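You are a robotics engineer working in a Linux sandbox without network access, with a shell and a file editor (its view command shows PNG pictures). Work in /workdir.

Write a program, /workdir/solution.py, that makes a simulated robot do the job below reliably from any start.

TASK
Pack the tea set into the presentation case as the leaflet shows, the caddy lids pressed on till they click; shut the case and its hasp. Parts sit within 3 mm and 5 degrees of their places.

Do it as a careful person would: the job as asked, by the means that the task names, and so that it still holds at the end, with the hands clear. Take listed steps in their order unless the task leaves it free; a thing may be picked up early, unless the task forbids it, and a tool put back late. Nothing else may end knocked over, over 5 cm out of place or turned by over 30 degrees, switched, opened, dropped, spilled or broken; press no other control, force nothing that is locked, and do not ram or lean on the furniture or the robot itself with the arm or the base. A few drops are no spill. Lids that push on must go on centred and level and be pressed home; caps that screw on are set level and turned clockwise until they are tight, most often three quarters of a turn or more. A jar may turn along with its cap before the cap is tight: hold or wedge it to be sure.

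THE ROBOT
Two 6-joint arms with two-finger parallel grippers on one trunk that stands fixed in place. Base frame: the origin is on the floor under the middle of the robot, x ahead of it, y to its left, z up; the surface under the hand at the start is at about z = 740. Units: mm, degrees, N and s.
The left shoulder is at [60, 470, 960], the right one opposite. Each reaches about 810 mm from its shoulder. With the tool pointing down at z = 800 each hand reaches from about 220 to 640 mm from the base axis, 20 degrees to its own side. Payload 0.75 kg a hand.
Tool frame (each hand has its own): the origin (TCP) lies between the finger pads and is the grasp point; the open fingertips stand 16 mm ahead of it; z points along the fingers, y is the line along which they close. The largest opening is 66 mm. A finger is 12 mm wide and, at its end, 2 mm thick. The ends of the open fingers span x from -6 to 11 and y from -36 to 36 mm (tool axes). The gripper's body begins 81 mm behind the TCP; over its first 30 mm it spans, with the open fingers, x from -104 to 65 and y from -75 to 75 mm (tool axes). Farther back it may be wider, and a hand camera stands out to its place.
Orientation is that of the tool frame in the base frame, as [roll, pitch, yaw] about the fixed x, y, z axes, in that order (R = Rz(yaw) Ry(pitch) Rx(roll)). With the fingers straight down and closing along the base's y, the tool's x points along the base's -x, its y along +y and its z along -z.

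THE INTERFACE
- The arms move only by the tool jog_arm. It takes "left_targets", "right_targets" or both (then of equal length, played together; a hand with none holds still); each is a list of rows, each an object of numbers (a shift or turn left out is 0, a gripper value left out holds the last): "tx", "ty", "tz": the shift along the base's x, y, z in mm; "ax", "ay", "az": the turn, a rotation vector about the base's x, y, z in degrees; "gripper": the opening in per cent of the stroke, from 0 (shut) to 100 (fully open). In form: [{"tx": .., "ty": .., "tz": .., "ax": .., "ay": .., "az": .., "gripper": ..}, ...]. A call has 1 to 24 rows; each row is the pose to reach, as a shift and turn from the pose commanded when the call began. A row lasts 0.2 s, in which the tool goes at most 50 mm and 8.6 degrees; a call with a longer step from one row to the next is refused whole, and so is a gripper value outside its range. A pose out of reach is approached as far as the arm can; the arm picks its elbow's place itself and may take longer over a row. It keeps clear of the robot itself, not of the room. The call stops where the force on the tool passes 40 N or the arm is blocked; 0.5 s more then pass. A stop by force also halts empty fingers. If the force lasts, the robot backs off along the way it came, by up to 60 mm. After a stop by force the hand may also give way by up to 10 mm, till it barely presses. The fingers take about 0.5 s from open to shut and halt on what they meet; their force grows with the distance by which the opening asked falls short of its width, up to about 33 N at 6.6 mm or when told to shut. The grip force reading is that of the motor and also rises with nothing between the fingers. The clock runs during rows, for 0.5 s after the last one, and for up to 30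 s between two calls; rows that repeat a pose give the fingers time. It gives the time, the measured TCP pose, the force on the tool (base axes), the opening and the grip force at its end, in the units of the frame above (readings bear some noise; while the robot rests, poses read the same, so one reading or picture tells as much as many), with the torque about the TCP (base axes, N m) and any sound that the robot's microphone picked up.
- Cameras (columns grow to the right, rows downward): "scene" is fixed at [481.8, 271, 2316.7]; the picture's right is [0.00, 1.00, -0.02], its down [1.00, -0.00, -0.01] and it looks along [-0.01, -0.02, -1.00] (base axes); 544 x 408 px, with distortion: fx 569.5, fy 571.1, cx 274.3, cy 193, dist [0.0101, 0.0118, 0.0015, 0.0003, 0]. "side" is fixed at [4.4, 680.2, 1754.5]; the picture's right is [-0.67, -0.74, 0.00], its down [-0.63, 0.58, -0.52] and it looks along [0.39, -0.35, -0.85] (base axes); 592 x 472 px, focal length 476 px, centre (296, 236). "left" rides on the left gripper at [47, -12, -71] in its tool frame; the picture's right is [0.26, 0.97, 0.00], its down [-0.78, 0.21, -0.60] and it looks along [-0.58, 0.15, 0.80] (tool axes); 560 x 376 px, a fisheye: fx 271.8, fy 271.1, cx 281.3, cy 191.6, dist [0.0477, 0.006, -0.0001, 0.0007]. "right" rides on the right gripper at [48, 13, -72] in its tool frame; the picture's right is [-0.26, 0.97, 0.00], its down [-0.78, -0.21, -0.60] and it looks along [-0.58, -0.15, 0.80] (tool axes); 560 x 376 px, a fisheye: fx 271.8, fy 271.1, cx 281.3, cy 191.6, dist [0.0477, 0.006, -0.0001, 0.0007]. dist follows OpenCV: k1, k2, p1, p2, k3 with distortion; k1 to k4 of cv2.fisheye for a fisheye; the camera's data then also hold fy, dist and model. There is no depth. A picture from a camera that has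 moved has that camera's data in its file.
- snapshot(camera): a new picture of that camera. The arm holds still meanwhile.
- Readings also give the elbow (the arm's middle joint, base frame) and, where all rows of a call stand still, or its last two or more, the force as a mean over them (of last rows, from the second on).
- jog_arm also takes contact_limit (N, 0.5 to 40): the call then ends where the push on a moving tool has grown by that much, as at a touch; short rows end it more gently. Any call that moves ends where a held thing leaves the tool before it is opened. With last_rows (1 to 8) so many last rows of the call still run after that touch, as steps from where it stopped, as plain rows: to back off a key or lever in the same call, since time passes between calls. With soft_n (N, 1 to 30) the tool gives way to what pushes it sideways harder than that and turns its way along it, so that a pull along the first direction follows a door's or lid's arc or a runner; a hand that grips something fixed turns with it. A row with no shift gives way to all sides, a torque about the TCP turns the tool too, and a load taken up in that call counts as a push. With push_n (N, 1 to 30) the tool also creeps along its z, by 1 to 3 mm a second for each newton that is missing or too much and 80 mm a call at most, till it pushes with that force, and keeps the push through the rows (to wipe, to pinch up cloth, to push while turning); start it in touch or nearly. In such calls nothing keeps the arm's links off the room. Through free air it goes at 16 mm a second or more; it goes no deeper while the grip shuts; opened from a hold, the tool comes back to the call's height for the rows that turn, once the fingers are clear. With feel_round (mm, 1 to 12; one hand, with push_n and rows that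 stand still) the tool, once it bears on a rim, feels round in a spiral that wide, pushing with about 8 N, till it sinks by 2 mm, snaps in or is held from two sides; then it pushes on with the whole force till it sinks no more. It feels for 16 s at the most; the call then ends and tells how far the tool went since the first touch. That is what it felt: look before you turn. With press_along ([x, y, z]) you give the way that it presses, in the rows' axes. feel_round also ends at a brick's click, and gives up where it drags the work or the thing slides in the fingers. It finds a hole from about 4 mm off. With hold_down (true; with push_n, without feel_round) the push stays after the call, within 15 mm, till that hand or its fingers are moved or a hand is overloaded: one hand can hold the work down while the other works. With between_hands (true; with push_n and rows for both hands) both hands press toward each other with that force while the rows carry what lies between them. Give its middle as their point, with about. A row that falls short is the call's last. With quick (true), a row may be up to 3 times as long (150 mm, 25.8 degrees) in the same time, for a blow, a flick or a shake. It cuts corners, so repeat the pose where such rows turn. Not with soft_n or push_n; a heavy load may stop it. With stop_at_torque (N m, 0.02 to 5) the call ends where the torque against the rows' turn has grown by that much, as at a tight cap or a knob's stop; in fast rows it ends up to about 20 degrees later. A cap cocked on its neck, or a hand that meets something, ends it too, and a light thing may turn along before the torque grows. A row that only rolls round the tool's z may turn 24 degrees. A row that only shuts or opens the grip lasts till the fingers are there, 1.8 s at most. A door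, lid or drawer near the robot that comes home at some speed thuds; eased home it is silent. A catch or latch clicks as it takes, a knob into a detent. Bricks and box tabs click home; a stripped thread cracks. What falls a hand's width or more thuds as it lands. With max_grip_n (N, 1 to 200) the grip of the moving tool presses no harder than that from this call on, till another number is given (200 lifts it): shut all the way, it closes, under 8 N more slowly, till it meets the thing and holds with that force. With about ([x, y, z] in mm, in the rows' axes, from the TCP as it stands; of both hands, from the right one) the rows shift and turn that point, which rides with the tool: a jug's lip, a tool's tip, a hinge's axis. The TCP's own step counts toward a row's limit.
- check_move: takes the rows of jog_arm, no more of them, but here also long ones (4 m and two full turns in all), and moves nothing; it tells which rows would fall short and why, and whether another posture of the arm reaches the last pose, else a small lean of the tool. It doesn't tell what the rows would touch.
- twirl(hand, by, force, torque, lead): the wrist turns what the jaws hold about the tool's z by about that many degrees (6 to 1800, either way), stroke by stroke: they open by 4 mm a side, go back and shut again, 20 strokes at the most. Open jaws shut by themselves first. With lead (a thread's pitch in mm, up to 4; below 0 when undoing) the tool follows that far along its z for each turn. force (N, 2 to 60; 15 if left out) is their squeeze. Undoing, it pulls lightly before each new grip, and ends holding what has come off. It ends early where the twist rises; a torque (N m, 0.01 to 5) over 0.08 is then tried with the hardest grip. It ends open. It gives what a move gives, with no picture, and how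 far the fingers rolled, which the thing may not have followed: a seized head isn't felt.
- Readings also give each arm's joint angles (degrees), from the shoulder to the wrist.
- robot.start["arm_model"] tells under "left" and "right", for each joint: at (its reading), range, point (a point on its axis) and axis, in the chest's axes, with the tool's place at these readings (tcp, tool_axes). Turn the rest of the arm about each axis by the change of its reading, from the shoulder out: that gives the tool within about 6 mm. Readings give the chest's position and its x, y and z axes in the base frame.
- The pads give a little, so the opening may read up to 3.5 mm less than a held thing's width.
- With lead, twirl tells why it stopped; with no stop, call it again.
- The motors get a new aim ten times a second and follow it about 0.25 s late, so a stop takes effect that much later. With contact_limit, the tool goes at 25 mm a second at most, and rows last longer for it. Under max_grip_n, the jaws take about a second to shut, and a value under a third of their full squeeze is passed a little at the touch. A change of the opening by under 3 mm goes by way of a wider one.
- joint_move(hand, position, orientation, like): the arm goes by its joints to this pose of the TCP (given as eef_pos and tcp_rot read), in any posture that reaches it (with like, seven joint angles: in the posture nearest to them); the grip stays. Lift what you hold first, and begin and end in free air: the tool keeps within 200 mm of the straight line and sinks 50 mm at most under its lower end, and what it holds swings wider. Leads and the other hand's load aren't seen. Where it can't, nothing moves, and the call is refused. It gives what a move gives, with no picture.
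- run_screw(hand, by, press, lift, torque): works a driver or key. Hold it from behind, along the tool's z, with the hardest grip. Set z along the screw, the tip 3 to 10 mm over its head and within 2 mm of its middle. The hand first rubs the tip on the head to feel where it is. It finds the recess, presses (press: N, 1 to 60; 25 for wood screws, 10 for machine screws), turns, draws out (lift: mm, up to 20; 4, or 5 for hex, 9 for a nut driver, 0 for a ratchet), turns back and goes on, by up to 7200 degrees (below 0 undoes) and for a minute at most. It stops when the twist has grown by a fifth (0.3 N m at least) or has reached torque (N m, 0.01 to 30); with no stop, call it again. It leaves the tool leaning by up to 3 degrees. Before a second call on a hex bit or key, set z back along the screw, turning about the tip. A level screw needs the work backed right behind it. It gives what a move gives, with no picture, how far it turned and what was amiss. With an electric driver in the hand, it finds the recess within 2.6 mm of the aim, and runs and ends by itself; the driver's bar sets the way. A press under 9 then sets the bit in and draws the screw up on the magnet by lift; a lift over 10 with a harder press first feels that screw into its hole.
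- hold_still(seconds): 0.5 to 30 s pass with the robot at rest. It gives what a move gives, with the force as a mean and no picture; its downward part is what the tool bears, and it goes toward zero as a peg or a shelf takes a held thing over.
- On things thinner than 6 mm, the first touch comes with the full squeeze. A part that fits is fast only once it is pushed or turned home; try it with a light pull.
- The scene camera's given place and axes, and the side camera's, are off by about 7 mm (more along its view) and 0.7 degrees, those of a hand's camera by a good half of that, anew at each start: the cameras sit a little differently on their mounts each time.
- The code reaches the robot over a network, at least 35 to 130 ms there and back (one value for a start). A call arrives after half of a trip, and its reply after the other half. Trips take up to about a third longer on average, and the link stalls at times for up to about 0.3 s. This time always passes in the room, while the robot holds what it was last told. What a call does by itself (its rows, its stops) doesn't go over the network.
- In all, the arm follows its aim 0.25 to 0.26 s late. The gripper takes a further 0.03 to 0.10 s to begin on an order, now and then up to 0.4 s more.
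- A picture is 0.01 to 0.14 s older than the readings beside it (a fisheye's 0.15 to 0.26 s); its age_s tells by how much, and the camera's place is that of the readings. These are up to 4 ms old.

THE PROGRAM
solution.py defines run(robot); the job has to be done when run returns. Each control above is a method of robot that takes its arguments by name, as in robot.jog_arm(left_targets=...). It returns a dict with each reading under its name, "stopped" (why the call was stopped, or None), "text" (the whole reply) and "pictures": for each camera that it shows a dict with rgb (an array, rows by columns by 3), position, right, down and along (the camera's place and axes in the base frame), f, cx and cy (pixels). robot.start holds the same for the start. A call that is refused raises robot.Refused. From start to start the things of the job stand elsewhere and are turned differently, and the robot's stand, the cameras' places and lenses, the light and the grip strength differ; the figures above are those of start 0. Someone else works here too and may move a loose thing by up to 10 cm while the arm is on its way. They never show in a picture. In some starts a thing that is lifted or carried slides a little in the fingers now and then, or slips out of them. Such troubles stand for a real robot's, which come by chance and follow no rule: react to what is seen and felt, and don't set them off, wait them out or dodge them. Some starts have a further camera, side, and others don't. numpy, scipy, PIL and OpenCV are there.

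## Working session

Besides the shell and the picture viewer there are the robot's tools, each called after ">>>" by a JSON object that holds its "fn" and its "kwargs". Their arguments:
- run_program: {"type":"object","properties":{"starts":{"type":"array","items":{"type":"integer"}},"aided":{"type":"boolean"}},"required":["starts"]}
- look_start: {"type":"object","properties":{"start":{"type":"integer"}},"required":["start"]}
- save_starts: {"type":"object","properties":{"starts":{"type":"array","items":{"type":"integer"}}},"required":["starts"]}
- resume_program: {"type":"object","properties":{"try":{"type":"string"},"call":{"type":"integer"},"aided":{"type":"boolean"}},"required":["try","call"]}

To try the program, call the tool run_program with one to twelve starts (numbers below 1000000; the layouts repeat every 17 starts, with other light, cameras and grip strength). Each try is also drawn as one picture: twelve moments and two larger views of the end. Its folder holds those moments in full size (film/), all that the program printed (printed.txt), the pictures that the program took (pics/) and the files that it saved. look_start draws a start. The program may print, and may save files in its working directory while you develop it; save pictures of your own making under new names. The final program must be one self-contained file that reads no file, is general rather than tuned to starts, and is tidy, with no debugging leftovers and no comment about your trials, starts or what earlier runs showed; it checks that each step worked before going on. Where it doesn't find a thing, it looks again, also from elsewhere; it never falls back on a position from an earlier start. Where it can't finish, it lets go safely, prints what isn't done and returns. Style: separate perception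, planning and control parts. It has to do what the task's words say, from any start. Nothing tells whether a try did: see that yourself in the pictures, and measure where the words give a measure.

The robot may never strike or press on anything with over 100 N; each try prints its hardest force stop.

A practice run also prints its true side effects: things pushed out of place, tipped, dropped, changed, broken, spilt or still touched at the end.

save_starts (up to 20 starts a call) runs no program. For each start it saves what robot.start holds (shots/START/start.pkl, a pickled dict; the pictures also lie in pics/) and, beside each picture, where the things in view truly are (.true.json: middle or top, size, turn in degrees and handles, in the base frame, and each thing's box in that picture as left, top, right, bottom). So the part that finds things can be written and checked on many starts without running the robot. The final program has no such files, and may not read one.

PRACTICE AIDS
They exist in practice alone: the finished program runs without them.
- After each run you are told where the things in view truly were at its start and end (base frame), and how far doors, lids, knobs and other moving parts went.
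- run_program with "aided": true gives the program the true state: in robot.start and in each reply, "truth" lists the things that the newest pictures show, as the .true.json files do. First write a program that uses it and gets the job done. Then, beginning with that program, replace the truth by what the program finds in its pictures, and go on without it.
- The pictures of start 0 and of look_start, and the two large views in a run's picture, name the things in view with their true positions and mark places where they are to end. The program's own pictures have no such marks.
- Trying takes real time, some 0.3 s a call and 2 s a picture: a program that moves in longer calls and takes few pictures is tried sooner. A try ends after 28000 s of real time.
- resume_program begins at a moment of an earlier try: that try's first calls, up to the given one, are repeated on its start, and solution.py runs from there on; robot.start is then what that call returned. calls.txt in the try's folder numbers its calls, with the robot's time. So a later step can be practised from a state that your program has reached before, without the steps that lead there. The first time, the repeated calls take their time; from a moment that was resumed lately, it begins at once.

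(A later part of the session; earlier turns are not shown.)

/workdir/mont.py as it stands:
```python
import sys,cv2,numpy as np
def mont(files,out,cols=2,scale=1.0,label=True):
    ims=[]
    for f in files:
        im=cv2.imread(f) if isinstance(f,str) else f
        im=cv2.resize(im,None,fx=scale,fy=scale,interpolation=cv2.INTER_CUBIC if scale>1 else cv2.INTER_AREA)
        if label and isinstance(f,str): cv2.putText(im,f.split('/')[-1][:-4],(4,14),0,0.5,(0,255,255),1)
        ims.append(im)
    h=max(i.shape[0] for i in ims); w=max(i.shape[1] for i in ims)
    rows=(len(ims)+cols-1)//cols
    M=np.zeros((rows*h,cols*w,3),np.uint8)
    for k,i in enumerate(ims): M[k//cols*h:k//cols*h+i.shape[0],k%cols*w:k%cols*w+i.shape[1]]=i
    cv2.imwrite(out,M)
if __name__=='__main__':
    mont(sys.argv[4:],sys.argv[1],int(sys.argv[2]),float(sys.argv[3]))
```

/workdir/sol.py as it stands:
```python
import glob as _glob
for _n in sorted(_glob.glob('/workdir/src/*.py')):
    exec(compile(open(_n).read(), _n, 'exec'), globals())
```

```bash
cd /workdir; cat src/k_plan.py src/n_rig.py
```

```text
# ======================================================================
# Planning: room for the arm, routes and viewpoints
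# ======================================================================

FULL_GAP = 66.0
FAR = 40.0


class Trouble(Exception):
    """A step did not work out."""


class Lost(Trouble):
    """A part is no longer where it was thought to be."""

    def __init__(self, part, how):
        super().__init__('the %s %s' % (part.shape.name, how))
        self.part = part


def between(a, b, shift_step, turn_step):
    """Poses on the straight way from a to b, without a."""
    d = difference(b, a)
    count = max(1, math.ceil(max(norm(d[:3]) / shift_step, norm(d[3:]) / turn_step)))
    return [moved(a, d * i / count) for i in range(1, count + 1)]


def are_alike(poses, T):
    """Which of the poses lie within a hand's width and some 25 degrees of T."""
    return (np.linalg.norm(poses[:, :3, 3] - T[:3, 3], axis=1) < 100.0) & (np.sum(poses[:, :3, :3] * T[:3, :3], (1, 2)) > 2.8)


def room_of(points, radii, solids):
    """For each row of balls, the least distance to the solids, up to FAR."""
    room = np.full(points.shape[:-1], FAR)
    radii = np.broadcast_to(radii, room.shape)
    reach = FAR + radii.max()
    low, high = points.min(1) - reach, points.max(1) + reach
    for solid in solids:
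        near = np.flatnonzero(np.all((low < solid.high) & (high > solid.low), 1))
        if len(near):
            room[near] = np.minimum(room[near], solid.distance(apply(solid.to_own, points[near])) - radii[near])
    return room.min(1)


def arm_room(linkage, poses, balls, solids):
    """The room that the arm, and the balls that ride with its tool, have at each pose; far below 0 out of reach."""
    poses = np.reshape(poses, (-1, 4, 4))
    angles, spare = linkage.solve(poses)
    room = np.full(len(poses), -1000.0)
    within = spare > 0
    if within.any():
        hand = balls[:, :3] @ np.swapaxes(poses[within, :3, :3], 1, 2) + poses[within, None, :3, 3]
        room[within] = np.minimum(room_of(*linkage.balls(angles[within]), solids), room_of(hand, balls[:, 3], solids))
    return room


def swing(linkage, a, b, pace=(34.0, 6.7)):
    """Poses from a to b, without a, as the joints turn together; they lie at most a pace (mm, degrees) apart."""
    begin, end = linkage.solve(np.array([a, b]))[0]
    shares = np.linspace(0.0, 1.0, 41)
    poses = linkage.tool(begin + shares[:, None] * (end - begin))
    steps = np.array([difference(second, first) for first, second in zip(poses, poses[1:])])
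    paces = np.max([np.linalg.norm(steps[:, :3], axis=1) / pace[0], np.linalg.norm(steps[:, 3:], axis=1) / pace[1],
                    np.full(40, np.abs(end - begin).max() / 40 / 8.0) + 1e-6], 0)
    total = np.r_[0.0, np.cumsum(paces)]
    shares = np.interp(np.linspace(0.0, total[-1], math.ceil(total[-1]) + 1)[1:], total, shares)
    return list(linkage.tool(begin + shares[:, None] * (end - begin)))


def raised(linkage, T, level, pull):
    """The pose lifted to the level and drawn toward the shoulder, by more where it would be out of reach."""
    inward = -bearing(linkage.azimuth(T[:3, 3]))
    for more in range(0, 200, 15):
        via = shifted(T, UP * max(level - T[2, 3], 0.0) + inward * (pull + more))
        if linkage.solve(via)[1] > 0.5:
            return via
    return T


def detours(linkage, start, goal):
    """The corners of ways between two poses, the lowest and straightest first.

    The last ones swing inward before the arm stretches or folds, which takes the elbow round things at its side.
    """
    def swung(T, azimuth):
        return turned_about(T, linkage.shoulder, turn_z(azimuth - linkage.azimuth(T[:3, 3])))

    lowest, inward = min(start[2, 3], goal[2, 3]), -np.sign(linkage.shoulder[1])
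    options = [(lift, pulls) for lift in (0, 20, 45, 70, 100, 140, 190, 250, 310)
               for pulls in ((0, 0), (70, 70), (0, 110), (110, 0), (160, 160))]
    options.sort(key=lambda option: option[0] + 0.6 * sum(option[1]))
    for swerve in (None, 0.0, 15.0, 30.0, 45.0):
        for lift, pulls in options:
            ends = [raised(linkage, T, lowest + lift, pull) if lift or pull else T for T, pull in zip((start, goal), pulls)]
            if swerve is None:
                yield ends
            elif not any(pulls):
                azimuth = inward * (max(inward * linkage.azimuth(T[:3, 3]) for T in ends) + swerve)
                yield [ends[0], swung(ends[0], azimuth), swung(ends[1], azimuth), ends[1]]


def plan_route(linkage, start, goal, balls, solids, margin):
    """The lowest way between two poses that keeps the margin, or as much of it as its ends allow; or None."""
    end_room = arm_room(linkage, [start, goal], balls, solids)
    if end_room[1] < -100:
        return None
    end_room[0] = max(end_room[0], -100)
    for corners in detours(linkage, start, goal):
        first, last, pairs = corners[0], corners[-1], list(zip(corners, corners[1:]))
        poses = np.array(between(start, first, 15.0, 6.0) + [T for pair in pairs for T in swing(linkage, *pair, (25.0, 8.0))]
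                         + between(last, goal, 15.0, 6.0))
        from_ends = np.array([np.linalg.norm(poses[:, :3, 3] - T[:3, 3], axis=1) for T in (start, goal)])
        needed = np.minimum(margin, np.min(end_room[:, None] + 0.15 * from_ends, 0) - 1.0)
        room = arm_room(linkage, poses, balls, solids)
        if end_room[0] <= -100:
            room[from_ends[0] < 20.0] = FAR
        if np.all(room > np.maximum(needed, -50.0)):
            swings = [T for pair in pairs for T in swing(linkage, *pair) + [pair[1]] * (pair[1] is not goal)]
            return [first] * (2 if first is not start else 0) + swings + [goal] * (last is not goal)
    return None


def sight_quality(world, blank, cameras, points):
    """How well each camera pose shows each point (0 to 1); blank is a view that tells which pixels are hidden."""
    eyes = cameras[:, :3, 3]
    offsets = points - eyes[:, None]
    distance = np.linalg.norm(offsets, axis=-1)
    free = sample(blank.inset, blank.lens.project(offsets @ cameras[:, :3, :3]), 0.0)
    quality = np.clip(free * distance / blank.lens.f[0] / 35.0, 0, 1) * np.clip(330.0 / distance, 0, 1) ** 2
    quality *= np.clip((-offsets[..., 2] / distance - 0.5) / 0.2, 0, 1)
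    return quality * ~world.behind_case(eyes, points)


def viewpoints(linkage):
    """Poses of the tool from which its camera looks down at the table."""
    poses = [pose(linkage.shoulder * vec(1, 1, 0) + distance * bearing(azimuth) + height * UP,
                  tool_axes(azimuth, lean, roll))
             for distance, lean in ((240, -8), (310, 0), (380, 0), (450, 0), (520, 5), (590, 15))
             for azimuth in range(-75, 76, 10) for height in (930.0, 1000.0) for roll in (0, -55, 55)]
    return np.array([T for T in poses if T[0, 3] > 220])


def close_viewpoints(linkage, spot):
    """Poses of the tool from which its camera has a close view of the spot."""
    return np.array([pose(spot, tool_axes(linkage.azimuth(spot) + skew, lean)) @ pose(vec(25.0, 0.0, -110.0))
                     for skew in range(-120, 121, 30) for lean in (0, 20, 40, 55)])


class Rig:
    """Both arms, with their cameras, in the world."""

    def __init__(self, robot):
        self.robot = robot
        self.calibration = Calibration(robot.start, {side: Linkage(robot.start, side) for side in SIDES})
        self.world = World(self.calibration)
        self.eyes = Eyes(robot, self.world)
        self.arms = [Arm(robot, side, self.calibration) for side in SIDES]
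        self.vain_eyes = []  # where the cameras were in searches that have left a part missing

    def other(self, arm):
        return self.arms[arm is self.arms[0]]

    def parking_pose(self, arm):
        y = self.world.middle[1]
        azimuth = arm.linkage.azimuth(vec(330.0, max(y + 380.0, 430.0) if arm.side == 'left' else max(y - 480.0, -470.0), 0.0))
        return pose(arm.linkage.shoulder + 265.0 * bearing(azimuth), tool_axes(azimuth))

    def parked_hand(self, arm):
        return block(*HAND_BOUNDS, self.parking_pose(arm))

    def solids_for(self, arm, but=()):
        """All that the arm has to keep clear of, the other hand as it is parked included."""
        return self.world.solids(but) + [self.parked_hand(self.other(arm))]

    def admits(self, arm, poses, room):
        """Which of the poses leave so much room to the arm with its hand open, and are like none that it has failed at."""
        good = arm_room(arm.linkage, poses, hand_balls(FULL_GAP), self.solids_for(arm)) > room
        for T in arm.shunned:
            good &= ~are_alike(poses, T)
        return good

    def is_parked(self, arm):
        return norm(arm.miss(self.parking_pose(arm))) < 30.0

    def park(self, arm):
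        if not self.is_parked(arm):
            idle = block(*HAND_BOUNDS, self.other(arm).pose)
            self._go(arm, self.parking_pose(arm), self.world.solids([arm.load]) + [idle], None if arm.load else FULL_GAP)

    def park_both(self):
        for arm in self.arms:
            self.park(arm)

    def travel(self, arm, goal, gap=None):
        """Takes the hand and its load to a pose, after the other one has made way."""
        self.park(self.other(arm))
        self._go(arm, goal, self.solids_for(arm, [arm.load]), gap)

    def _go(self, arm, goal, solids, gap):
        routes = (plan_route(arm.linkage, arm.pose, goal, arm.balls(gap or 0.0), solids, margin) for margin in (20.0, 12.0, 5.0))
        route = next(filter(None, routes), None)
        if not route or arm.follow(route, rest=2, gap=gap)['stopped'] or arm.settle(goal, 12.0, tries=1) > 15.0:
            arm.shunned.append(goal)
            raise Trouble('the %s arm %s' % (arm.side, 'was held up on its way' if route else 'finds no free way'))

    def take_hold(self, arm, grasp, width, force):
        """Shuts the fingers on the case or on something packed; the grasp is given in the case's frame."""
        world = self.world
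        self.travel(arm, backed_off(world.case @ grasp, HOVER), width + OPEN_PLAY)
        self.check_case(arm)
        arm.follow([backed_off(world.case @ grasp, 20.0)], rest=2)
        self.check_case(arm)
        if not arm.reach_in(world.case @ grasp, 20.0):
            raise Trouble('the case cannot be reached as it was seen')
        arm.set_gap(0.0, max_grip_n=force)
        say('   grip', arm.miss(world.case @ grasp), 'gap', arm.gap)  #DEV
        if abs(arm.gap - width) > 6.0:
            raise Trouble('the fingers have missed their hold')

    def check_case(self, arm):
        if 'case' in self.eyes.look(arm).astray:
            raise Trouble('the case is not where it was')

    def get_bearings(self):
        """Moves the hands aside and finds the case and the boards; gives the view from above."""
        if not self.world.board_names and not self.world.survey_from_above(self.eyes.overhead(self.robot.start['pictures']['scene'])):
            raise Trouble('the case or a board is not in sight')
        self.park_both()
        return self.eyes.find_landmarks()

    def take_stock(self):
        """Looks for the parts whose places are not known, and takes closer looks at whatever is in doubt."""
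        world = self.world
        world.unknown = []
        views = self.survey(self.busy_points(self.get_bearings()))
        visited = []
        for rounds_left in (3, 2, 1, 0):
            found, doubtful = find_parts(world, views, world.middle[:2] + (-230, -600), world.middle[:2] + (330, 580))
            fresh = [spot for spot in doubtful if all(norm(spot - other) > 25.0 for other in visited)]
            unsure = [part for part in found if rounds_left and any(norm((part.middle - spot)[:2]) < 35.0 for spot in fresh)]
            world.parts += [part for part in found if part not in unsure]
            say('  stock', [(p.shape.name, round(p.merit, 2), p.middle.round(), round(p.tilt)) for p in found if p.merit < 0.7 or len(found) < 4], 'unsure', len(unsure), 'spots', len(fresh), 'missing', [s.name for s in world.missing()])  #DEV
            world.unknown = [spot for spot in doubtful if world.missing()
                             and all(norm((part.middle - spot)[:2]) > 35.0 for part in world.parts)]
            if not world.missing() or not fresh or not rounds_left:
                break
            for spot in fresh[:len(world.missing()) + 1]:
                visited.append(spot)
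                views += self.close_looks(spot)
        self.vain_eyes = self.vain_eyes + [view.eye for view in views] if world.missing() else []

    def close_looks(self, spot):
        """Up to two close views of a spot, from different sides."""
        options = []
        for arm in self.arms:
            poses = close_viewpoints(arm.linkage, spot + 10.0 * UP)
            eyes = (poses @ self.calibration.mount(arm.side))[:, :3, 3]
            good = self.admits(arm, poses, 14.0) & ~self.world.behind_case(eyes, spot[None], 10.0)[:, 0]
            options += [(arm, T, unit(eye - spot)) for T, eye in zip(poses[good], eyes[good])]
        views = []
        while options and len(views) < 2:
            arm, T, sight = max(options, key=lambda option: option[2][2] - 0.1 * self.is_parked(option[0]))
            options = [option for option in options if angle_between(option[2], sight) > 28.0]
            self.travel(arm, T, FULL_GAP)
            views.append(self.eyes.look(arm))
        return views

    def outlooks(self, arm, points):
        """The poses from which the arm's camera can look down at the table, each with how well it shows each point."""
        poses = viewpoints(arm.linkage)
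        poses = poses[self.admits(arm, poses, 25.0)]
        cameras = poses @ self.calibration.mount(arm.side)
        return poses, np.concatenate([sight_quality(self.world, self.eyes.blank[arm.side], cameras[i:i + 100], points)
                                      for i in range(0, len(poses), 100)])

    def acquaint(self, arm):
        """Takes the view that shows most of the landmarks, to learn the arm's errors."""
        world = self.world
        points = np.vstack([apply(T, world.landmark_outline(name, 900.0 * UP).point[::3] + UP)
                            for name, T in world.landmarks().items()])
        poses, qualities = self.outlooks(arm, points)
        self.travel(arm, poses[np.sqrt(qualities).sum(1).argmax()], FULL_GAP)
        return self.eyes.look(arm)

    def survey(self, points, most=16):
        """Takes views till each point has been shown well twice; gives the views."""
        options = [(arm, T, quality) for arm in self.arms for T, quality in zip(*self.outlooks(arm, points))]
        qualities = np.array([option[2] for option in options])
        places = np.array([T[:3, 3] for _, T, _ in options])
        eyes = np.array([(T @ self.calibration.mount(arm.side))[:3, 3] for arm, T, _ in options])
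        for eye in self.vain_eyes:
            qualities[np.linalg.norm(eyes - eye, axis=1) < 70.0] *= 0.5
        chosen, need, enough = [], np.full(len(points), 2.0), max(0.03 * len(points), 1.5)
        while len(chosen) < most:
            gains = np.minimum(qualities, need) @ np.minimum(need, 1.5)
            if gains.max() < enough:
                break
            best = gains.argmax()
            chosen.append(options[best][:2])
            need = np.maximum(need - qualities[best], 0.0)
            nearby = np.linalg.norm(places - places[best], axis=1) < 90.0
            qualities[nearby] *= np.where(qualities[best] > 0.2, 0.2, 1.0)
        views = []
        for arm in sorted(self.arms, key=self.is_parked):
            poses = [T for owner, T in chosen if owner is arm]
            if not self.world.parts:
                views.append(self.acquaint(arm))
            while poses:
                nearest = np.argmin([norm((arm.linkage.solve(T)[0] - arm.angles) * vec(2, 2, 2, 1, 1, 0.5)) for T in poses])
                T = poses.pop(nearest)
                if self.admits(arm, T[None], 12.0)[0]:
                    self.travel(arm, T, FULL_GAP)
                    views.append(self.eyes.look(arm))
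        for view in views:
            self.eyes.relocate(view)
        return views

    def busy_points(self, view):
        """Points of the work area in which an overhead view shows neither bare ground nor a known part."""
        chart, world = Chart(view, TABLE_Z + 15.0), self.world
        known = np.zeros_like(view.hidden)
        for hull in world.covers():
            paint_hull(known, view, hull)
        busy = ~among(chart.labels, (TABLE, BOARD)) & (sample(grown(known, 2), view.project(chart.points)) == 0)
        busy = cv2.dilate(cv2.morphologyEx(np.uint8(busy), cv2.MORPH_OPEN, np.ones((3, 3))), np.ones((5, 5)))
        points = chart.points[::5, ::5][busy[::5, ::5] > 0]
        points = points[world.in_work_area(points) & ~world.over_case(points, 15.0)]
        in_case = apply(world.case, [(x, y, INSERT_TOP) for x in range(-140, 141, 35) for y in range(-80, 81, 40)])
        return np.vstack([points, in_case]) if world.parts else points
```

```bash
cd /workdir; for s in 52 53; do echo == $s; grep -n "inspected\|checking\|not found\|left its\|again\|Giving\|Not done" runs/039_start$s/log.txt | tail -32 | cut -c1-220; done
```

```text
== 52
355:   again #581 cup merit 0.89 d [-0.3 -1.4 -0.6  0.6 -0.5  0.3] tilt 0.8 {'c': '70/80', 'l': '14/15', 'r': '53/55'} 
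384:== checkpoint 618 checking the parts t 1097.5 cpu 122
385:   inspected sieve merit 0.72 2
387:   inspected teapot lid merit 0.44 2
388:   inspected teapot lid merit 0.41 2
389:!! trouble: the teapot lid has left its place 
397:!! trouble: the teapot lid is not found 
402:!! trouble: the teapot lid is not found 
408:!! trouble: the teapot lid is not found 
== 53
162:   again #322 sieve merit 0.67 d [ 0.8 -1.1  0.  -0.4  0.3  0. ] tilt 0.5 {'c': '204/216', 'l': '40/43', 'r': '28/33'} 
497:== checkpoint 858 checking the parts t 1522.6 cpu 295
498:   inspected sieve merit 0.54 2
500:   inspected teapot lid merit 0.42 2
501:   inspected teapot lid merit 0.41 2
502:!! trouble: the teapot lid has left its place 
508:!! trouble: the teapot lid is not found 
513:!! trouble: the teapot lid is not found 
518:!! trouble: the teapot lid is not found 
```

```bash
cd /workdir; grep -h "inspected teapot lid\|inspected sieve" runs/03[1-9]_*/log.txt | awk '{print $2,$3,$4,$5,$6}' | sort | uniq -c | sort -k2,2 -k5 | awk '{printf "%s; ", $0}' | sed 's/  */ /g'; echo; grep -H "left.*teapot lid" runs/03[1-9]_*/log.txt | cut -c1-150; sed -n 380,400p runs/039_start52/log.txt | cut -c1-200; cat exp/ck.py; cat exp/pic.py
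```

```text
 1 sieve merit 0.71 1 ; 1 sieve merit 0.52 2 ; 1 sieve merit 0.54 2 ; 1 sieve merit 0.57 2 ; 1 sieve merit 0.63 2 ; 1 sieve merit 0.66 2 ; 1 sieve merit 0.69 2 ; 1 sieve merit 0.73 2 ; 1 sieve merit 0.74 2 ; 2 sieve merit 0.72 2 ; 4 sieve merit 0.71 2 ; 2 teapot lid merit 0.41 2; 1 teapot lid merit 0.42 2; 1 teapot lid merit 0.44 2; 1 teapot lid merit 0.46 2; 1 teapot lid merit 0.54 2; 1 teapot lid merit 0.56 1; 2 teapot lid merit 0.58 2; 1 teapot lid merit 0.59 1; 1 teapot lid merit 0.60 2; 2 teapot lid merit 0.61 2; 1 teapot lid merit 0.62 2; 1 teapot lid merit 0.63 2; 1 teapot lid merit 0.64 2; 1 teapot lid merit 0.68 2; 
runs/031_start10/log.txt:   left #142 teapot lid merit 0.74 d [ 0.8 -0.9  2.2  0.3 -1.1  0. ] tilt 1.1 {'c': '103/108', 'l': '18/19', 'r': '5/7'} 
runs/031_start13/log.txt:   left #173 teapot lid merit 0.72 d [ 0.9 -0.   1.2  1.   0.4  0. ] tilt 1.1 {'c': '113/131', 'l': '11/12', 'r': '13/16'} 
runs/031_start15/log.txt:   left #207 teapot lid merit 0.75 d [-0.7  0.1  1.2  1.5  1.4  0. ] tilt 2.1 {'c': '122/128', 'l': '4/13'} 
runs/031_start16/log.txt:   left #195 teapot lid merit 0.75 d [-0.3  1.2  0.3 -0.  -0.  -0.4] tilt 0.0 {'c': '91/109', 'l': '35/37'} 
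runs/031_start16/log.txt:   left #214 teapot lid merit 0.74 d [-1.4  0.   1.2 -0.5  0.4 -0. ] tilt 0.6 {'c': '79/88', 'l': '31/32'} 
runs/031_start5/log.txt:   left #58 teapot lid merit 0.77 d [-0.8  0.3 -0.2  0.  -0.   0.1] tilt 0.0 {'l': '29/30'} 
runs/031_start5/log.txt:   left #202 teapot lid merit 0.73 d [ 0.5  0.8  2.   1.4 -0.8  0. ] tilt 1.6 {'c': '100/105', 'l': '21/23', 'r': '19/21'} 
runs/034_start11/log.txt:   left #234 teapot lid merit 0.76 d [ 0.5 -1.5  2.6  1.3 -0.6 -0. ] tilt 1.4 {'c': '98/105', 'l': '27/28'} 
runs/034_start12/log.txt:   left #87 teapot lid merit 0.77 d [ 1.1 -0.2  0.3  0.   0.  -0.3] tilt 0.0 {'l': '20/21'} 
runs/034_start12/log.txt:   left #211 teapot lid merit 0.74 d [-3.5  3.2  4.   2.2  2.2 -0. ] tilt 3.1 {'c': '87/93', 'l': '20/21', 'r': '12/13'} 
runs/034_start12/log.txt:   left #232 teapot lid merit 0.72 d [ 0.1  0.4  2.1  2.2  2.4 -0. ] tilt 3.3 {'c': '90/95', 'l': '20/21', 'r': '11/12'} 
runs/034_start14/log.txt:   left #166 teapot lid merit 0.60 d [ 0.7 -1.8  3.4 -0.6 -0.4  0. ] tilt 0.7 {'c': '172/180', 'l': '17/26', 'r': '8/11'} 
runs/034_start14/log.txt:   left #190 teapot lid merit 0.69 d [-1.5 -0.9  1.1 -0.9  1.1 -0. ] tilt 1.4 {'c': '177/185', 'l': '18/26', 'r': '9/10'} 
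runs/034_start8/log.txt:   left #63 teapot lid merit 0.75 d [-0.1  0.2 -0.2  0.   0.   0.1] tilt 0.0 {'c': '20/21', 'l': '34/35'} 
runs/034_start8/log.txt:   left #200 teapot lid merit 0.77 d [ 1.1  0.1  3.1  1.8 -1.3 -0.1] tilt 2.2 {'c': '98/106', 'l': '24/25'} 
runs/038_start0/log.txt:   left #257 teapot lid merit 0.71 d [-0.6  0.7  2.2  0.8 -3.7  0. ] tilt 3.8 {'c': '141/150', 'l': '29/31'} 
runs/038_start4/log.txt:   left #178 teapot lid merit 0.78 d [ 0.   0.3  1.1  1.3 -0.9  0. ] tilt 1.6 {'c': '86/91', 'l': '0/10'} 
runs/038_start41/log.txt:   left #228 teapot lid merit 0.76 d [ 1.5 -1.1  2.7  1.  -1.1  0. ] tilt 1.5 {'c': '94/101', 'l': '25/26'} 
runs/038_start41/log.txt:   left #255 teapot lid merit 0.79 d [ 0.2 -1.9  2.6  1.4 -0.9 -0. ] tilt 1.7 {'c': '95/100', 'l': '26/27'} 
runs/038_start41/log.txt:   left #281 teapot lid merit 0.75 d [ 2.8 -2.7  4.3  2.1 -1.1  0.1] tilt 2.4 {'c': '95/100', 'l': '27/28'} 
runs/038_start41/log.txt:   left #307 teapot lid merit 0.72 d [ 0.9 -2.9  1.5 -0.9  0.9 -0. ] tilt 1.3 {'c': '110/118', 'l': '17/18', 'r': '8/9'} 
runs/038_start41/log.txt:   left #327 teapot lid merit 0.70 d [ 0.3 -2.3  2.4 -1.3  1.8  0. ] tilt 2.2 {'c': '113/121', 'l': '17/18', 'r': '7/8'} 
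runs/038_start47/log.txt:   left #165 teapot lid merit 0.75 d [ 0.3  0.7  3.6  1.8 -1.8  0. ] tilt 2.6 {'c': '102/117', 'l': '12/13', 'r': '12/13'} 
runs/038_start49/log.txt:   left #217 teapot lid merit 0.78 d [-0.7 -1.   0.8  0.8 -1.1  0. ] tilt 1.3 {'c': '127/131', 'l': '4/15'} 
runs/038_start49/log.txt:   left #237 teapot lid merit 0.76 d [ 2.4 -0.9  4.2  2.  -1.4  0.1] tilt 2.5 {'c': '100/105', 'l': '25/26'} 
runs/038_start49/log.txt:   left #267 teapot lid merit 0.76 d [ 1.2 -1.6  3.3  1.5 -1.9  0. ] tilt 2.4 {'c': '102/110', 'l': '25/26'} 
runs/038_start49/log.txt:   left #291 teapot lid merit 0.72 d [ 1.6 -0.7  5.4  3.  -3.   0.1] tilt 4.2 {'c': '102/107', 'l': '23/24'} 
runs/038_start49/log.txt:   left #312 teapot lid merit 0.73 d [-0.3 -1.3  1.6  0.2 -0.3 -0. ] tilt 0.4 {'c': '100/106', 'l': '26/27'} 
runs/038_start6/log.txt:   left #195 teapot lid merit 0.70 d [-0.2 -1.8  2.2  1.1  0.2  0. ] tilt 1.1 {'c': '96/103', 'l': '16/18'} 
runs/038_start6/log.txt:   left #237 teapot lid merit 0.72 d [-0.4 -1.4  3.   0.6 -0.7  0. ] tilt 0.9 {'c': '93/99', 'l': '14/15'} 
runs/039_start52/log.txt:   left #231 teapot lid merit 0.73 d [ 0.3  0.  -0.2  0.5 -0.5 -0. ] tilt 0.7 {'c': '103/112', 'l': '25/26', 'r': '6/9'} 
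runs/039_start53/log.txt:   left #366 teapot lid merit 0.71 d [-0.7 -0.6  0.2  0.1 -0.  -0. ] tilt 0.1 {'c': '99/107', 'l': '23/25', 'r': '9/11'} 
runs/039_start58/log.txt:   left #227 teapot lid merit 0.78 d [-1.2 -1.  -0.1  0.5 -0.6  0. ] tilt 0.8 {'c': '90/95', 'l': '21/22'} 
runs/039_start66/log.txt:   left #234 teapot lid merit 0.67 d [ 0.1 -1.1 -0.1  0.2  0.1 -0. ] tilt 0.2 {'c': '119/126', 'l': '6/8'} 
   lowered [ 0.6 -0.4  0.8] aim 0.0
   left #618 scoop merit 0.85 d [ 0.3  1.1 -0.2 -0.4  0.4 -0.3] tilt 0.6 {'c': '58/68', 'r': '21/22'} 
   judged [ 0.4  1.1 -0.2] tilt 0.6 turned 0.3 aside 1.2 raised 0.2 astride 0.0
   judged [ 0.4  1.1 -0.2] tilt 0.6 turned 0.3 aside 1.2 raised 0.2 astride 0.0
== checkpoint 618 checking the parts t 1097.5 cpu 122
   inspected sieve merit 0.72 2
   judged [-0.8 -0.3  0. ] tilt 0.1 turned 0.0 aside 0.9 raised 0.1 astride 1.0
   inspected teapot lid merit 0.44 2
   inspected teapot lid merit 0.41 2
!! trouble: the teapot lid has left its place 
   case seen [(49656, 100.0)]
  stock [] unsure 0 spots 1 missing ['teapot lid']
  stock [] unsure 0 spots 1 missing ['teapot lid']
  stock [] unsure 0 spots 0 missing ['teapot lid']
== checkpoint 665 packing the teapot lid t 1182.7 cpu 132
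   case seen [(49696, 100.0)]
  stock [] unsure 0 spots 0 missing ['teapot lid']
!! trouble: the teapot lid is not found 
   case seen [(49496, 100.0)]
== checkpoint 704 packing the teapot lid t 1258.0 cpu 140
   case seen [(49800, 100.0)]
"job, views = at(RUN, checkpoint, upto): the job at a checkpoint, with the later calls' readings and looks taken in"
from mk import *
import sol, gzip
sol.say=lambda *a:None
np.set_printoptions(precision=1,suppress=True,linewidth=200)
class L(pickle.Unpickler):
    def persistent_load(s,k):
        if k[0]=='robot': return s.robot
        if k[0]=='g': return getattr(sol,k[1])
        return next(x for x in (TEA_SET if k[0]=='s' else PLACES) if x.name==k[1])
def job_at(run,n,robot=None):
    l=L(gzip.open(f'/workdir/runs/{run}/ck{n}.pkl','rb')); l.robot=robot or Fake(None); job=l.load()
    for p in job.world.parts: p.refused=getattr(p,'refused',False)
    return job
def at(run,n,upto,base=0):
    robot=Fake(None); job=job_at(run,n,robot); rig=job.rig; views=[]; top=None
    it=(c for c in calls_of(run,False) if c[0]!='note'); next(it)
    for i,(name,k,o) in enumerate(it,1+base):
        if i<=n: continue
        if i>upto: break
        if name=='snapshot': o['pictures']={c:dict(p,rgb=cv2.imdecode(np.frombuffer(p['rgb'],np.uint8),1)) for c,p in o['pictures'].items()}
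        robot.o=o
        if name=='jog_arm': rig.arms['right_targets' in k].take(o)
        elif k['camera']=='scene': top=rig.eyes.find_landmarks()
        elif k['camera'] in SIDES: v=rig.eyes.look(rig.arms[k['camera']=='right']); v.n=i; v.truth=o.get('truth'); views.append(v)
    for v in views: rig.eyes.relocate(v)
    return job,views,top
"pic.py run:n ... -> the pictures of those calls"
from dev import *
from mont import mont
ims=[]; cols=2; sc=1.0
for a in sys.argv[1:]:
    if a.startswith('c='): cols=int(a[2:]); continue
    if a.startswith('s='): sc=float(a[2:]); continue
    run,ns=a.split(':'); C=[c for c in calls_of(run,False) if c[0]!='note']
    for n in ns.split(','):
        for p in C[int(n)][2]['pictures'].values():
            im=np.ascontiguousarray(cv2.imdecode(np.frombuffer(p['rgb'],np.uint8),1)[...,::-1]); cv2.putText(im,run+':'+n,(2,12),0,.45,(0,255,255)); ims.append(im)
mont(ims,'v/a.png',cols,sc)
```

```bash
cd /workdir; cat src/e_shapes.py src/e_turned.py
```

```text
# ======================================================================
# Shapes: the case, the boards and the hand
# ======================================================================

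TABLE_Z, TABLE_NEAR = 740.0, 210.0  # the table's height; how far its near edge lies before the middle of the boards
BOARD_HALF, BOARD_THICK = vec(165.0, 130.0), 8.0

# The case's frame lies on the table under its middle: x from the teapot to the caddies, y toward the hinge.
CASE_HALF, CASE_INNER, CASE_TOP, INSERT_TOP = vec(163.0, 103.0), vec(155.8, 95.8), 44.0, 39.8
WELLS = {'teapot': (-89.0, 51.8, 31.6, 31.0), 'pitcher': (12.2, 51.8, 27.5, 28.0),
         'red caddy': (73.2, 51.8, 22.2, 28.0), 'green caddy': (125.3, 51.8, 22.2, 28.0),
         'saucer 1': (-111.0, -25.3, 29.4, 8.0), 'saucer 2': (-37.0, -25.3, 29.4, 8.0),
         'saucer 3': (37.0, -25.3, 29.4, 8.0), 'saucer 4': (111.0, -25.3, 29.4, 8.0)}
TEAPOT_SLOT, TEAPOT_SLOT_HALF = (-149.0, -33.0), 8.3
SCOOP_SLOT, SCOOP_SLOT_DEPTH = (-92.0, -63.0), 7.5
HINGE, LID_OPEN, LID_DEPTH, LID_HOLLOW = vec(0.0, 106.0, 45.0), 100.0, 45.0, 35.0
HASP_HINGE, HASP_LENGTH, HASP_HALF = vec(0.0, -105.5, 61.5), 40.0, 13.0


def box_points(low, high, steps=1):
    """Corners of a box, with further points along its edges."""
    t = np.linspace(0, 1, steps + 1)
    grid = np.stack(np.meshgrid(t, t, t, indexing='ij'), -1).reshape(-1, 3)
    return low + grid[np.sum((grid == 0) | (grid == 1), 1) >= 2] * (np.asarray(high) - low)


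def box_distance(points, low, high):
    d = np.maximum(low - points, points - high)
    return np.linalg.norm(np.maximum(d, 0.0), axis=-1) + np.minimum(d.max(-1), 0.0)


def crosses_box(T, box, eyes, points, margin=0.0):
    """For each eye and point, whether the line between them runs through the box."""
    a, b = apply(inverse(T), eyes)[..., None, :], apply(inverse(T), points)
    d = b - a + 1e-9
    first, second = (box[0] - margin - a) / d, (box[1] + margin - a) / d
    enter, leave = np.minimum(first, second).max(-1), np.maximum(first, second).min(-1)
    return (enter < leave) & (leave > 0) & (enter < 1)


CASE_BOX = (vec(-CASE_HALF[0], -CASE_HALF[1], 0.0), vec(*CASE_HALF, CASE_TOP))
LID_BOX = (vec(-CASE_HALF[0], -CASE_HALF[1], CASE_TOP), vec(*CASE_HALF, CASE_TOP + LID_DEPTH))
HASP_PLATE = HASP_HINGE + np.array([(x, y, 0.0) for x, y in (
    (-HASP_HALF, 2.0), (HASP_HALF, 2.0), (HASP_HALF, -HASP_LENGTH), (-HASP_HALF, -HASP_LENGTH))])
HASP_BOX = (HASP_HINGE - vec(HASP_HALF, HASP_LENGTH, 5.0), HASP_HINGE + vec(HASP_HALF, 0.0, 3.0))


def case_distance(points):
    hollow = box_distance(points, vec(*-CASE_INNER, INSERT_TOP), vec(*CASE_INNER, 200.0))
    return np.maximum(box_distance(points, *CASE_BOX), -hollow)


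def lid_distance(points):
    hollow = box_distance(points, vec(*-CASE_INNER, -200.0), vec(*CASE_INNER, CASE_TOP + LID_HOLLOW))
    return np.minimum(np.maximum(box_distance(points, *LID_BOX), -hollow), box_distance(points, *HASP_BOX))


def board_distance(points):
    return box_distance(points, vec(*-BOARD_HALF, -20.0), vec(*BOARD_HALF, BOARD_THICK))


def lid_pose(angle):
    """Takes points of the shut lid, in the case's frame, to their places with the lid open by that angle."""
    return turned_about(pose(), HINGE, turn([-angle, 0.0, 0.0]))


def hasp_pose(lid_angle, angle):
    """The same for points of the hasp, which sticks out at an angle of 0 and is shut at 90."""
    return lid_pose(lid_angle) @ turned_about(pose(), HASP_HINGE, turn([angle, 0.0, 0.0]))


def case_outline(eye, filled):
    """The edges of the case's lower half that show from the eye; filled names the wells that hold their parts."""
    pieces = []

    def line(a, b, outward, change, count):
        pieces.append(Edges.line(a, b, outward, change, count))

    for axis in (0, 1):
        for sign in (1, -1):
            n = np.eye(3)[axis] * sign
            half = np.eye(3)[1 - axis] * (CASE_INNER[1 - axis] - 6)
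            inner, outer = n * CASE_INNER[axis], n * CASE_HALF[axis]
            lining = inner + UP * (INSERT_TOP if eye @ n < CASE_INNER[axis] else CASE_TOP)
            line(lining - half, lining + half, n, -YELLOWER, 24)
            if axis == 0 or sign < 0:
                outline = outer + UP * (CASE_TOP if eye @ n < CASE_HALF[axis] else 0.0)
                line(outline - half, outline + half, n, -BLUER, 24)
    for name, (x, y, radius, depth) in WELLS.items():
        centre = vec(x, y, INSERT_TOP)
        rim = Edges.circle(centre, radius, YELLOWER if name in filled else BRIGHTER, 28)
        whole = (np.abs(rim.outward[:, 1]) > 0.35) | (name != 'teapot')
        facing = np.sum((eye - rim.point) * rim.outward, 1) < 0
        pieces.append(rim[whole & (~facing if name in filled else facing | (depth > 12))])
    y = WELLS['teapot'][1]
    for x, inward in zip(TEAPOT_SLOT, (1, -1)):
        line(vec(x, y - 5, INSERT_TOP), vec(x, y + 5, INSERT_TOP), vec(-inward, 0, 0), BRIGHTER, 3)
        for sign in (1, -1):
            a = vec(x + 2 * inward, y + sign * TEAPOT_SLOT_HALF, INSERT_TOP)
            line(a, a + vec(20 * inward, 0, 0), vec(0, sign, 0), BRIGHTER, 4)
    return Edges.join(pieces)


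def slab_outline(eye, half_size, height, change):
    pieces = []
    for axis in (0, 1):
        for sign in (1, -1):
            n = np.eye(3)[axis] * sign
            half = np.eye(3)[1 - axis] * (half_size[1 - axis] - 4)
            middle = n * half_size[axis] + UP * (height if eye @ n < half_size[axis] else 0.0)
            pieces.append(Edges.line(middle - half, middle + half, n, change, 30))
    return Edges.join(pieces)


def shut_case_outline(eye):
    return slab_outline(eye, CASE_HALF, CASE_TOP + LID_DEPTH, -BLUER)


def board_outline(eye):
    return slab_outline(eye, BOARD_HALF, BOARD_THICK, -YELLOWER)


# Corners of a finger as its camera sees it, in tool axes, with y counted outward from the pad's face.
FINGER_FAR_TIP, FINGER_NEAR_TIP, FINGER_OUTER_TIP = vec(-1.2, 0.05, 15.9), vec(6.1, 0.1, 15.9), vec(8.6, 2.35, 15.9)
FINGER_FAR_ROOT, FINGER_OUTER_ROOT = vec(-19.3, 5.0, -35.0), vec(14.8, 15.0, -14.0)
FINGER_SILHOUETTE = np.array([FINGER_FAR_TIP, FINGER_NEAR_TIP, FINGER_OUTER_TIP, (16.0, 17.5, -20.0),
                              (16.0, 34.0, -24.0), (20.0, 42.0, -36.0), (20.0, 60.0, -70.0),
                              (0.0, 60.0, -110.0), (-40.0, 0.0, -110.0), (-30.0, 2.0, -62.0), FINGER_FAR_ROOT])

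# Sections of a finger (z, least and most x, inner and outer y), and boxes of the hand's body.
FINGER_SECTIONS = np.array([(16, -1.2, 8.6, 0, 2.4), (8, -4.5, 10, 0.3, 5), (0, -7.5, 11, 0.5, 8), (-10, -12, 13.5, 1, 12),
                            (-21, -17.5, 16, 2, 16), (-33, -24, 19, 3, 20), (-46, -31, 22, 4, 25), (-64, -23, 17, 4, 25)])
HAND_BOXES = [((-22, -77, -97), (18, 77, -74), 7), ((-120, -24, -138), (-66, 24, -95), 2),
              ((18, -25, -90), (60, 25, -70), 2), ((-45, -25, -135), (12, 25, -97), 1)]
HAND_BOUNDS = (-125, -80, -240), (65, 80, 20)
PAD_X = 3.0


def on_finger(points, sign, gap):
    return points * vec(1, sign, 1) + vec(0, sign * gap / 2, 0)


def finger_outline(gap):
    pieces = []
    for sign in (1, -1):
        for a, b, begin, end, outward, count in (
                (FINGER_FAR_TIP, FINGER_FAR_ROOT, 0.08, 0.9, (-1, -sign, 0), 24),
                (FINGER_FAR_TIP, FINGER_NEAR_TIP, 0.15, 0.85, (0, -sign, 1), 8),
                (FINGER_OUTER_TIP, FINGER_OUTER_ROOT, 0.06, 1.2, (1, sign, 0), 20)):
            a, b = on_finger(a, sign, gap), on_finger(b, sign, gap)
            pieces.append(Edges.line(a + begin * (b - a), a + end * (b - a), outward, BRIGHTER, count))
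    return Edges.join(pieces)


def hand_balls(gap):
    """Points on the hand with the room (mm) that each needs."""
    finger = np.array([(x, y, z, 0.06 * (16 - z)) for z, low, high, inner, outer in FINGER_SECTIONS
                       for x, y in ((low, inner), (high, inner), (low, outer), (high, outer))])
    balls = [np.c_[on_finger(finger[:, :3], sign, gap), finger[:, 3]] for sign in (1, -1)]
    for low, high, steps in HAND_BOXES:
        balls.append([(x, y, z, 7.0) for x in np.linspace(low[0], high[0], 2 + (steps == 2))
                      for y in np.linspace(low[1], high[1], steps + 1) for z in (low[2], high[2])])
    return np.vstack(balls + [[(-8, 0, -150, 48), (0, 0, -200, 48)]])

# ======================================================================
# Shapes: the parts of the tea set. A part's frame lies in the middle of its foot, z along its axis.
# ======================================================================

CHINA, STEEL, WOOD, KNOB = bits(GREY), bits(GREY, DARK) | MIRROR, bits(BROWN), bits(NAVY, CLOTH)
RED_PAINT, GREEN_PAINT = bits(RED, RUST, BROWN), bits(GREEN, OLIVE)


class Turned:
    """A round part.

    profile: (radius, height, materials from there up) of its outside; rings: (radius, height, change of colour, kind)
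    of further edges; tilts: how it can come to rest; grip: (height, depth in the fingers) at which it is held;
    holds: (shift along x, azimuth) of the ways to hold it.
    """
    round, holds = True, [(0.0, azimuth) for azimuth in range(0, 360, 15)]

    def __init__(self, name, profile, rings, tilts, grip):
        self.name, self.rings, self.tilts, self.grip = name, rings, tilts, grip
        self.profile = np.array([row[:2] for row in profile], float)
        self.skins = np.array([row[2] for row in profile])
        self.radius, self.height = self.profile.max(0)
        self.span = self.radius
        self.width = 2 * float(self.radius_at(grip[0]))
        self.middle = vec(0, 0, self.height / 2)
        a = (np.arange(36) + 0.5) * 2 * np.pi / 36
        self.radial = np.c_[np.cos(a), np.sin(a), 0 * a]
        self.body = (self.profile[:, None, :1] * self.radial[::2] + self.profile[:, None, 1:] * UP).reshape(-1, 3)
        self.hulls, self.core = [self.body], self

    def radius_at(self, heights):
        return np.interp(heights, self.profile[:, 1], self.profile[:, 0], left=0.0, right=0.0)

    def distance(self, points):
        h = points[..., 2]
        side = np.hypot(points[..., 0], points[..., 1]) - np.interp(h, self.profile[:, 1], self.profile[:, 0])
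        end = np.maximum(-h, h - self.height)
        return np.hypot(np.maximum(side, 0), np.maximum(end, 0)) + np.minimum(np.maximum(side, end), 0)

    def pierced(self, eye, points, front_only):
        """Whether the lines of sight to the points run through the part."""
        d = unit(points - eye)
        level = (self.profile[:, 1] - points[:, 2:]) / np.where(np.abs(d[:, 2:]) < 1e-3, 1e-3, d[:, 2:])
        nearest = -np.sum(points[:, :2] * d[:, :2], 1) / (np.sum(d[:, :2] ** 2, 1) + 1e-9)
        t = np.c_[level, nearest[:, None] * vec(0.15, 0.5, 1.0)]
        q = points[:, None] + t[..., None] * d[:, None]
        limit = np.c_[np.broadcast_to(self.profile[:, 0], level.shape), self.radius_at(q[:, -3:, 2])]
        inside = np.hypot(q[..., 0], q[..., 1]) < limit - 0.06
        return np.any(inside & (t < -0.3) if front_only else inside, 1)

    def silhouette(self, eye):
        r, h = self.profile.T
        count = len(self.radial)
        radial = np.tile(self.radial, (len(r), 1))
        points = np.repeat(r, count)[:, None] * radial + np.repeat(h, count)[:, None] * UP
        pieces = [Edges(points, np.c_[-radial[:, 1], radial[:, 0], radial[:, 2]], radial, ANY_CHANGE,
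                        np.repeat(self.skins | np.roll(self.skins, 1) * (h > 0), count))
                  [(np.repeat(r, count) > 16.8) | (np.arange(len(points)) % 2 == 0)]]
        away, toward = math.hypot(eye[0], eye[1]) + 1e-6, math.atan2(eye[1], eye[0])
        for k in np.flatnonzero(np.diff(h) > 2.5):
            cosine = (r[k] + (eye[2] - h[k]) * (r[k + 1] - r[k]) / (h[k + 1] - h[k])) / away
            for sign in (1, -1) if abs(cosine) < 1 else ():
                out = bearing(math.degrees(toward + sign * math.acos(cosine)))
                a, b = r[k] * out + h[k] * UP, r[k + 1] * out + h[k + 1] * UP
                seen = math.sqrt(max(norm(b - a) ** 2 - float((b - a) @ unit(a - eye)) ** 2, 0.0))
                if seen > 2.1:
                    pieces.append(Edges.line(a, b, out, ANY_CHANGE, round(seen / 4), self.skins[k]))
        edges = Edges.join(pieces)
        edges = edges[~self.pierced(eye, edges.point, False)]
        outward = unit(np.cross(edges.tangent, edges.point - eye))
        from_axis = edges.point - UP * np.clip(edges.point[:, 2:], 1.0, self.height - 1.0)
        sign = np.sign(np.sum(outward * from_axis, 1))
        return Edges(edges.point, edges.tangent, outward * sign[:, None], ANY_CHANGE, edges.inside)

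    def outline(self, eye):
        pieces = [self.silhouette(eye)]
        for radius, height, change, kind in self.rings:
            ring = Edges.circle(height * UP, radius, change, 28)
            if kind == 'mouth':
                opening = ring.point + (eye - ring.point) * (self.height - height) / max(eye[2] - height, 1e-3)
                clear = np.hypot(opening[:, 0], opening[:, 1]) < self.profile[-1, 0] - 1.5
                pieces.append(ring[clear & (eye[2] > height + 15)])
            elif kind == 'knob':
                pieces.append(ball_edges(eye, height * UP, radius, change))
            else:
                facing = np.sum(ring.outward * unit(eye - ring.point), 1) > 0.25
                keep = facing & ~self.pierced(eye, ring.point, True) & ((eye[2] > height + 2) | (kind == 'band'))
                pieces.append(Edges(ring.point, ring.tangent, -UP, change)[keep])
        return Edges.join(pieces)


def ball_edges(eye, centre, radius, change):
    """The outline of a ball on a lid, as far as the lid does not hide it."""
    edges = Edges.circle(np.zeros(3), radius, change, 12).placed(pose(centre, turn_onto(UP, unit(eye - centre))))
    return edges[(edges.point[:, 2] > centre[2] - 0.6 * radius) & (eye[2] > centre[2])]


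class Teapot(Turned):
    """A round body with a spout toward -x and a handle toward +x; these are (x, height, radius) along their middles."""
    round, holds = False, [(0.0, end + azimuth) for end in (0, 180) for azimuth in range(-30, 31, 15)]
    TUBES = (np.array([(-32, 19.5, 5.4), (-41, 23, 5.0), (-46, 33, 4.3), (-49, 41, 3.9), (-55, 46.5, 3.6)]),
             np.array([(29, 38.5, 3.2), (38, 40, 3.2), (46, 35, 3.2), (48.6, 27, 3.2), (46, 19, 3.2), (39, 15, 3.2),
                       (32, 14, 3.2)]))
    TUBE_BOX = (vec(-58.0, -5.5, 11.0), vec(52.0, 5.5, 49.0))

    def __init__(self, *args):
        super().__init__(*args)
        self.hulls, self.span, self.core = [self.body, box_points(*self.TUBE_BOX)], 58.0, Turned(*args)

    def distance(self, points):
        return np.minimum(super().distance(points), box_distance(points, *self.TUBE_BOX))

    def tubes(self, eye):
        pieces = []
        for tube in self.TUBES:
            knots = np.insert(tube, 1, 0.0, 1)
            samples = np.concatenate([knots[:-1] + t * np.diff(knots, axis=0) for t in (0.25, 0.75)])
            along = np.tile(unit(np.diff(knots[:, :3], axis=0)), (2, 1))
            across = unit(np.cross(along, samples[:, :3] - eye))
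            pieces += [Edges(samples[:, :3] + side * samples[:, 3:], along, side, ANY_CHANGE, CHINA)
                       for side in (across, -across)]
        tubes = Edges.join(pieces)
        return tubes[~self.pierced(eye, tubes.point, False)]

    def outline(self, eye):
        return Edges.join([super().outline(eye), self.tubes(eye)])


class Scoop:
    """A trough along x, open at both ends."""
    name, round, tilts, grip = 'scoop', False, (0,), (14.0, 12.0)
    holds = [(x, azimuth) for x in (0.0, -8.0, 8.0, -16.0, 16.0) for azimuth in (0, 180)]
    half_length, radius, inner, height = 55.0, 12.1, 9.7, 15.8
    width, span, middle = 2 * radius, 56.0, vec(0, 0, height / 2)

    def __init__(self):
        self.box = vec(-self.half_length, -self.radius, 0.0), vec(self.half_length, self.radius, self.height)
        self.body = np.array([(x, sign * y, z) for x in np.linspace(-1, 1, 23) * self.half_length for sign in (1, -1)
                              for y, z in ((6.0, 0.0), (11.0, 6.0), (self.radius, self.height))])
        self.hulls, self.core = [self.body], self

    def distance(self, points):
        return box_distance(points, *self.box)

    def outline(self, eye):
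        pieces, angles = [], np.radians(np.linspace(-65.0, 65.0, 9))
        for sign in (1, -1):
            for y, change in ((self.radius, -BRIGHTER), (self.inner, BRIGHTER)):
                end = vec(self.half_length - 2, sign * y, self.height)
                pieces.append(Edges.line(end * vec(-1, 1, 1), end, vec(0, sign, 0), change, 16))
            end, out = vec(sign * self.half_length, 0.0, self.height), vec(sign, 0, 0)
            across = np.c_[0 * angles, np.sin(angles), -np.cos(angles)]
            pieces.append(Edges(end + self.inner * across, np.cross(across, out), out, ANY_CHANGE))
            for y in (self.inner, -self.radius):
                pieces.append(Edges.line(end + vec(0, y, 0), end + vec(0, y + self.radius - self.inner, 0), out, ANY_CHANGE, 2))
        return Edges.join(pieces)


def caddy(name, paint, change):
    return Turned(name, [(20.8, 0, paint | MIRROR), (21.0, 44, paint | MIRROR), (19.5, 44.1, STEEL), (19.3, 56.5, STEEL), (18.2, 58, STEEL)],
                  [(18.4, 58, ANY_CHANGE, 'rim'), (21.0, 43.4, change, 'band')], (0, 90), (37.0, 8.0))


def caddy_lid(name, paint):
    return Turned(name, [(21.2, 0, paint), (21.4, 13.1, paint), (20.7, 14, paint)],
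                  [(21.0, 13.6, ANY_CHANGE, 'rim')], (0,), (7.5, 11.0))


TEAPOT = Teapot('teapot', [(r, h, CHINA) for r, h in ((20, 0), (26.7, 7), (29.8, 14), (30, 22), (30, 30), (28.9, 38),
                                                       (23, 44), (23, 50))],
                [(19.5, 50, BRIGHTER, 'mouth'), (23, 50, ANY_CHANGE, 'rim')], (0,), (32.0, 12.0))
PITCHER = Turned('pitcher', [(r, h, CHINA) for r, h in ((17.7, 0), (17.7, 3), (25.6, 10.9), (25.8, 49), (25.8, 50))],
                 [(22.8, 50, BRIGHTER, 'mouth'), (25.9, 49.6, ANY_CHANGE, 'rim')], (0, 90, 180), (38.0, 8.0))
INFUSER = Turned('infuser', [(r, h, STEEL) for r, h in ((14, 0), (16.9, 3), (17.1, 30.6), (22.8, 30.7), (23, 33))],
                 [(15.7, 33, BRIGHTER, 'mouth'), (23, 33, ANY_CHANGE, 'rim')], (0, 80, 90, 180), (32.0, 11.0))
SIEVE = Turned('sieve', [(r, h, CHINA) for r, h in ((18, 0), (21.5, 7), (27.2, 12), (28.1, 18), (28, 19))],
               [(25.4, 19, BRIGHTER, 'mouth'), (28, 18.6, ANY_CHANGE, 'rim')], (0, 180), (16.0, 9.0))
POT_LID = Turned('teapot lid', [(14, 0, CHINA), (14, 7, CHINA), (22.7, 7.1, CHINA), (23.1, 8.9, CHINA),
                                (5, 14, KNOB), (6.5, 19.5, KNOB), (4.5, 23.5, KNOB)],
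                 [(6.0, 19.0, -BLUER, 'knob')], (0, 38), (19.5, 12.0))
RED_CADDY, GREEN_CADDY = caddy('red caddy', RED_PAINT, REDDER), caddy('green caddy', GREEN_PAINT, vec(-0.6, 1, -0.4))
CADDY_LIDS = RED_LID, GREEN_LID = caddy_lid('red lid', RED_PAINT), caddy_lid('green lid', GREEN_PAINT)
SAUCER = Turned('saucer', [(27.6, 0, WOOD), (28.1, 13.2, WOOD), (27.9, 13.8, WOOD)],
                [(14.9, 4.8, ANY_CHANGE, 'mouth'), (28, 13.5, ANY_CHANGE, 'rim')], (0,), (11.5, 12.0))
CUP = Turned('cup', [(r, h, CHINA) for r, h in ((12.3, 0), (12.3, 3), (16.5, 7.1), (20.8, 14), (22.9, 23), (25, 33.5),
                                                (24.9, 34))],
             [(23.1, 34, BRIGHTER, 'mouth'), (25, 33.6, ANY_CHANGE, 'rim')], (0, 63, 180), (32.5, 7.0))
SCOOP = Scoop()
TEAPOT_NECK = Turned('teapot', [(23, 0, CHINA), (23, 10.3, CHINA), (6.5, 15.4, KNOB), (6.5, 25, KNOB)], [], (0,), (6.0, 12.5))

TEA_SET = {TEAPOT: 1, PITCHER: 1, INFUSER: 1, SIEVE: 1, POT_LID: 1, RED_CADDY: 1, GREEN_CADDY: 1, RED_LID: 1,
           GREEN_LID: 1, SAUCER: 4, CUP: 4, SCOOP: 1}


class Part:
    """One thing of the set, at a pose; merit tells how well the pictures bore that out.

    place is where it is packed; refused tells whether it has been found sitting badly at one.
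    """

    def __init__(self, shape, T, merit=0.0):
        self.shape, self.T, self.merit, self.place, self.refused = shape, T, merit, None, False

    @property
    def middle(self):
        return apply(self.T, self.shape.middle)

    @property
    def top(self):
        return apply(self.T, UP * self.shape.height)

    @property
    def tilt(self):
        return angle_between(self.T[:3, 2], UP)

    def hulls(self):
        return [apply(self.T, hull) for hull in self.shape.hulls]
```

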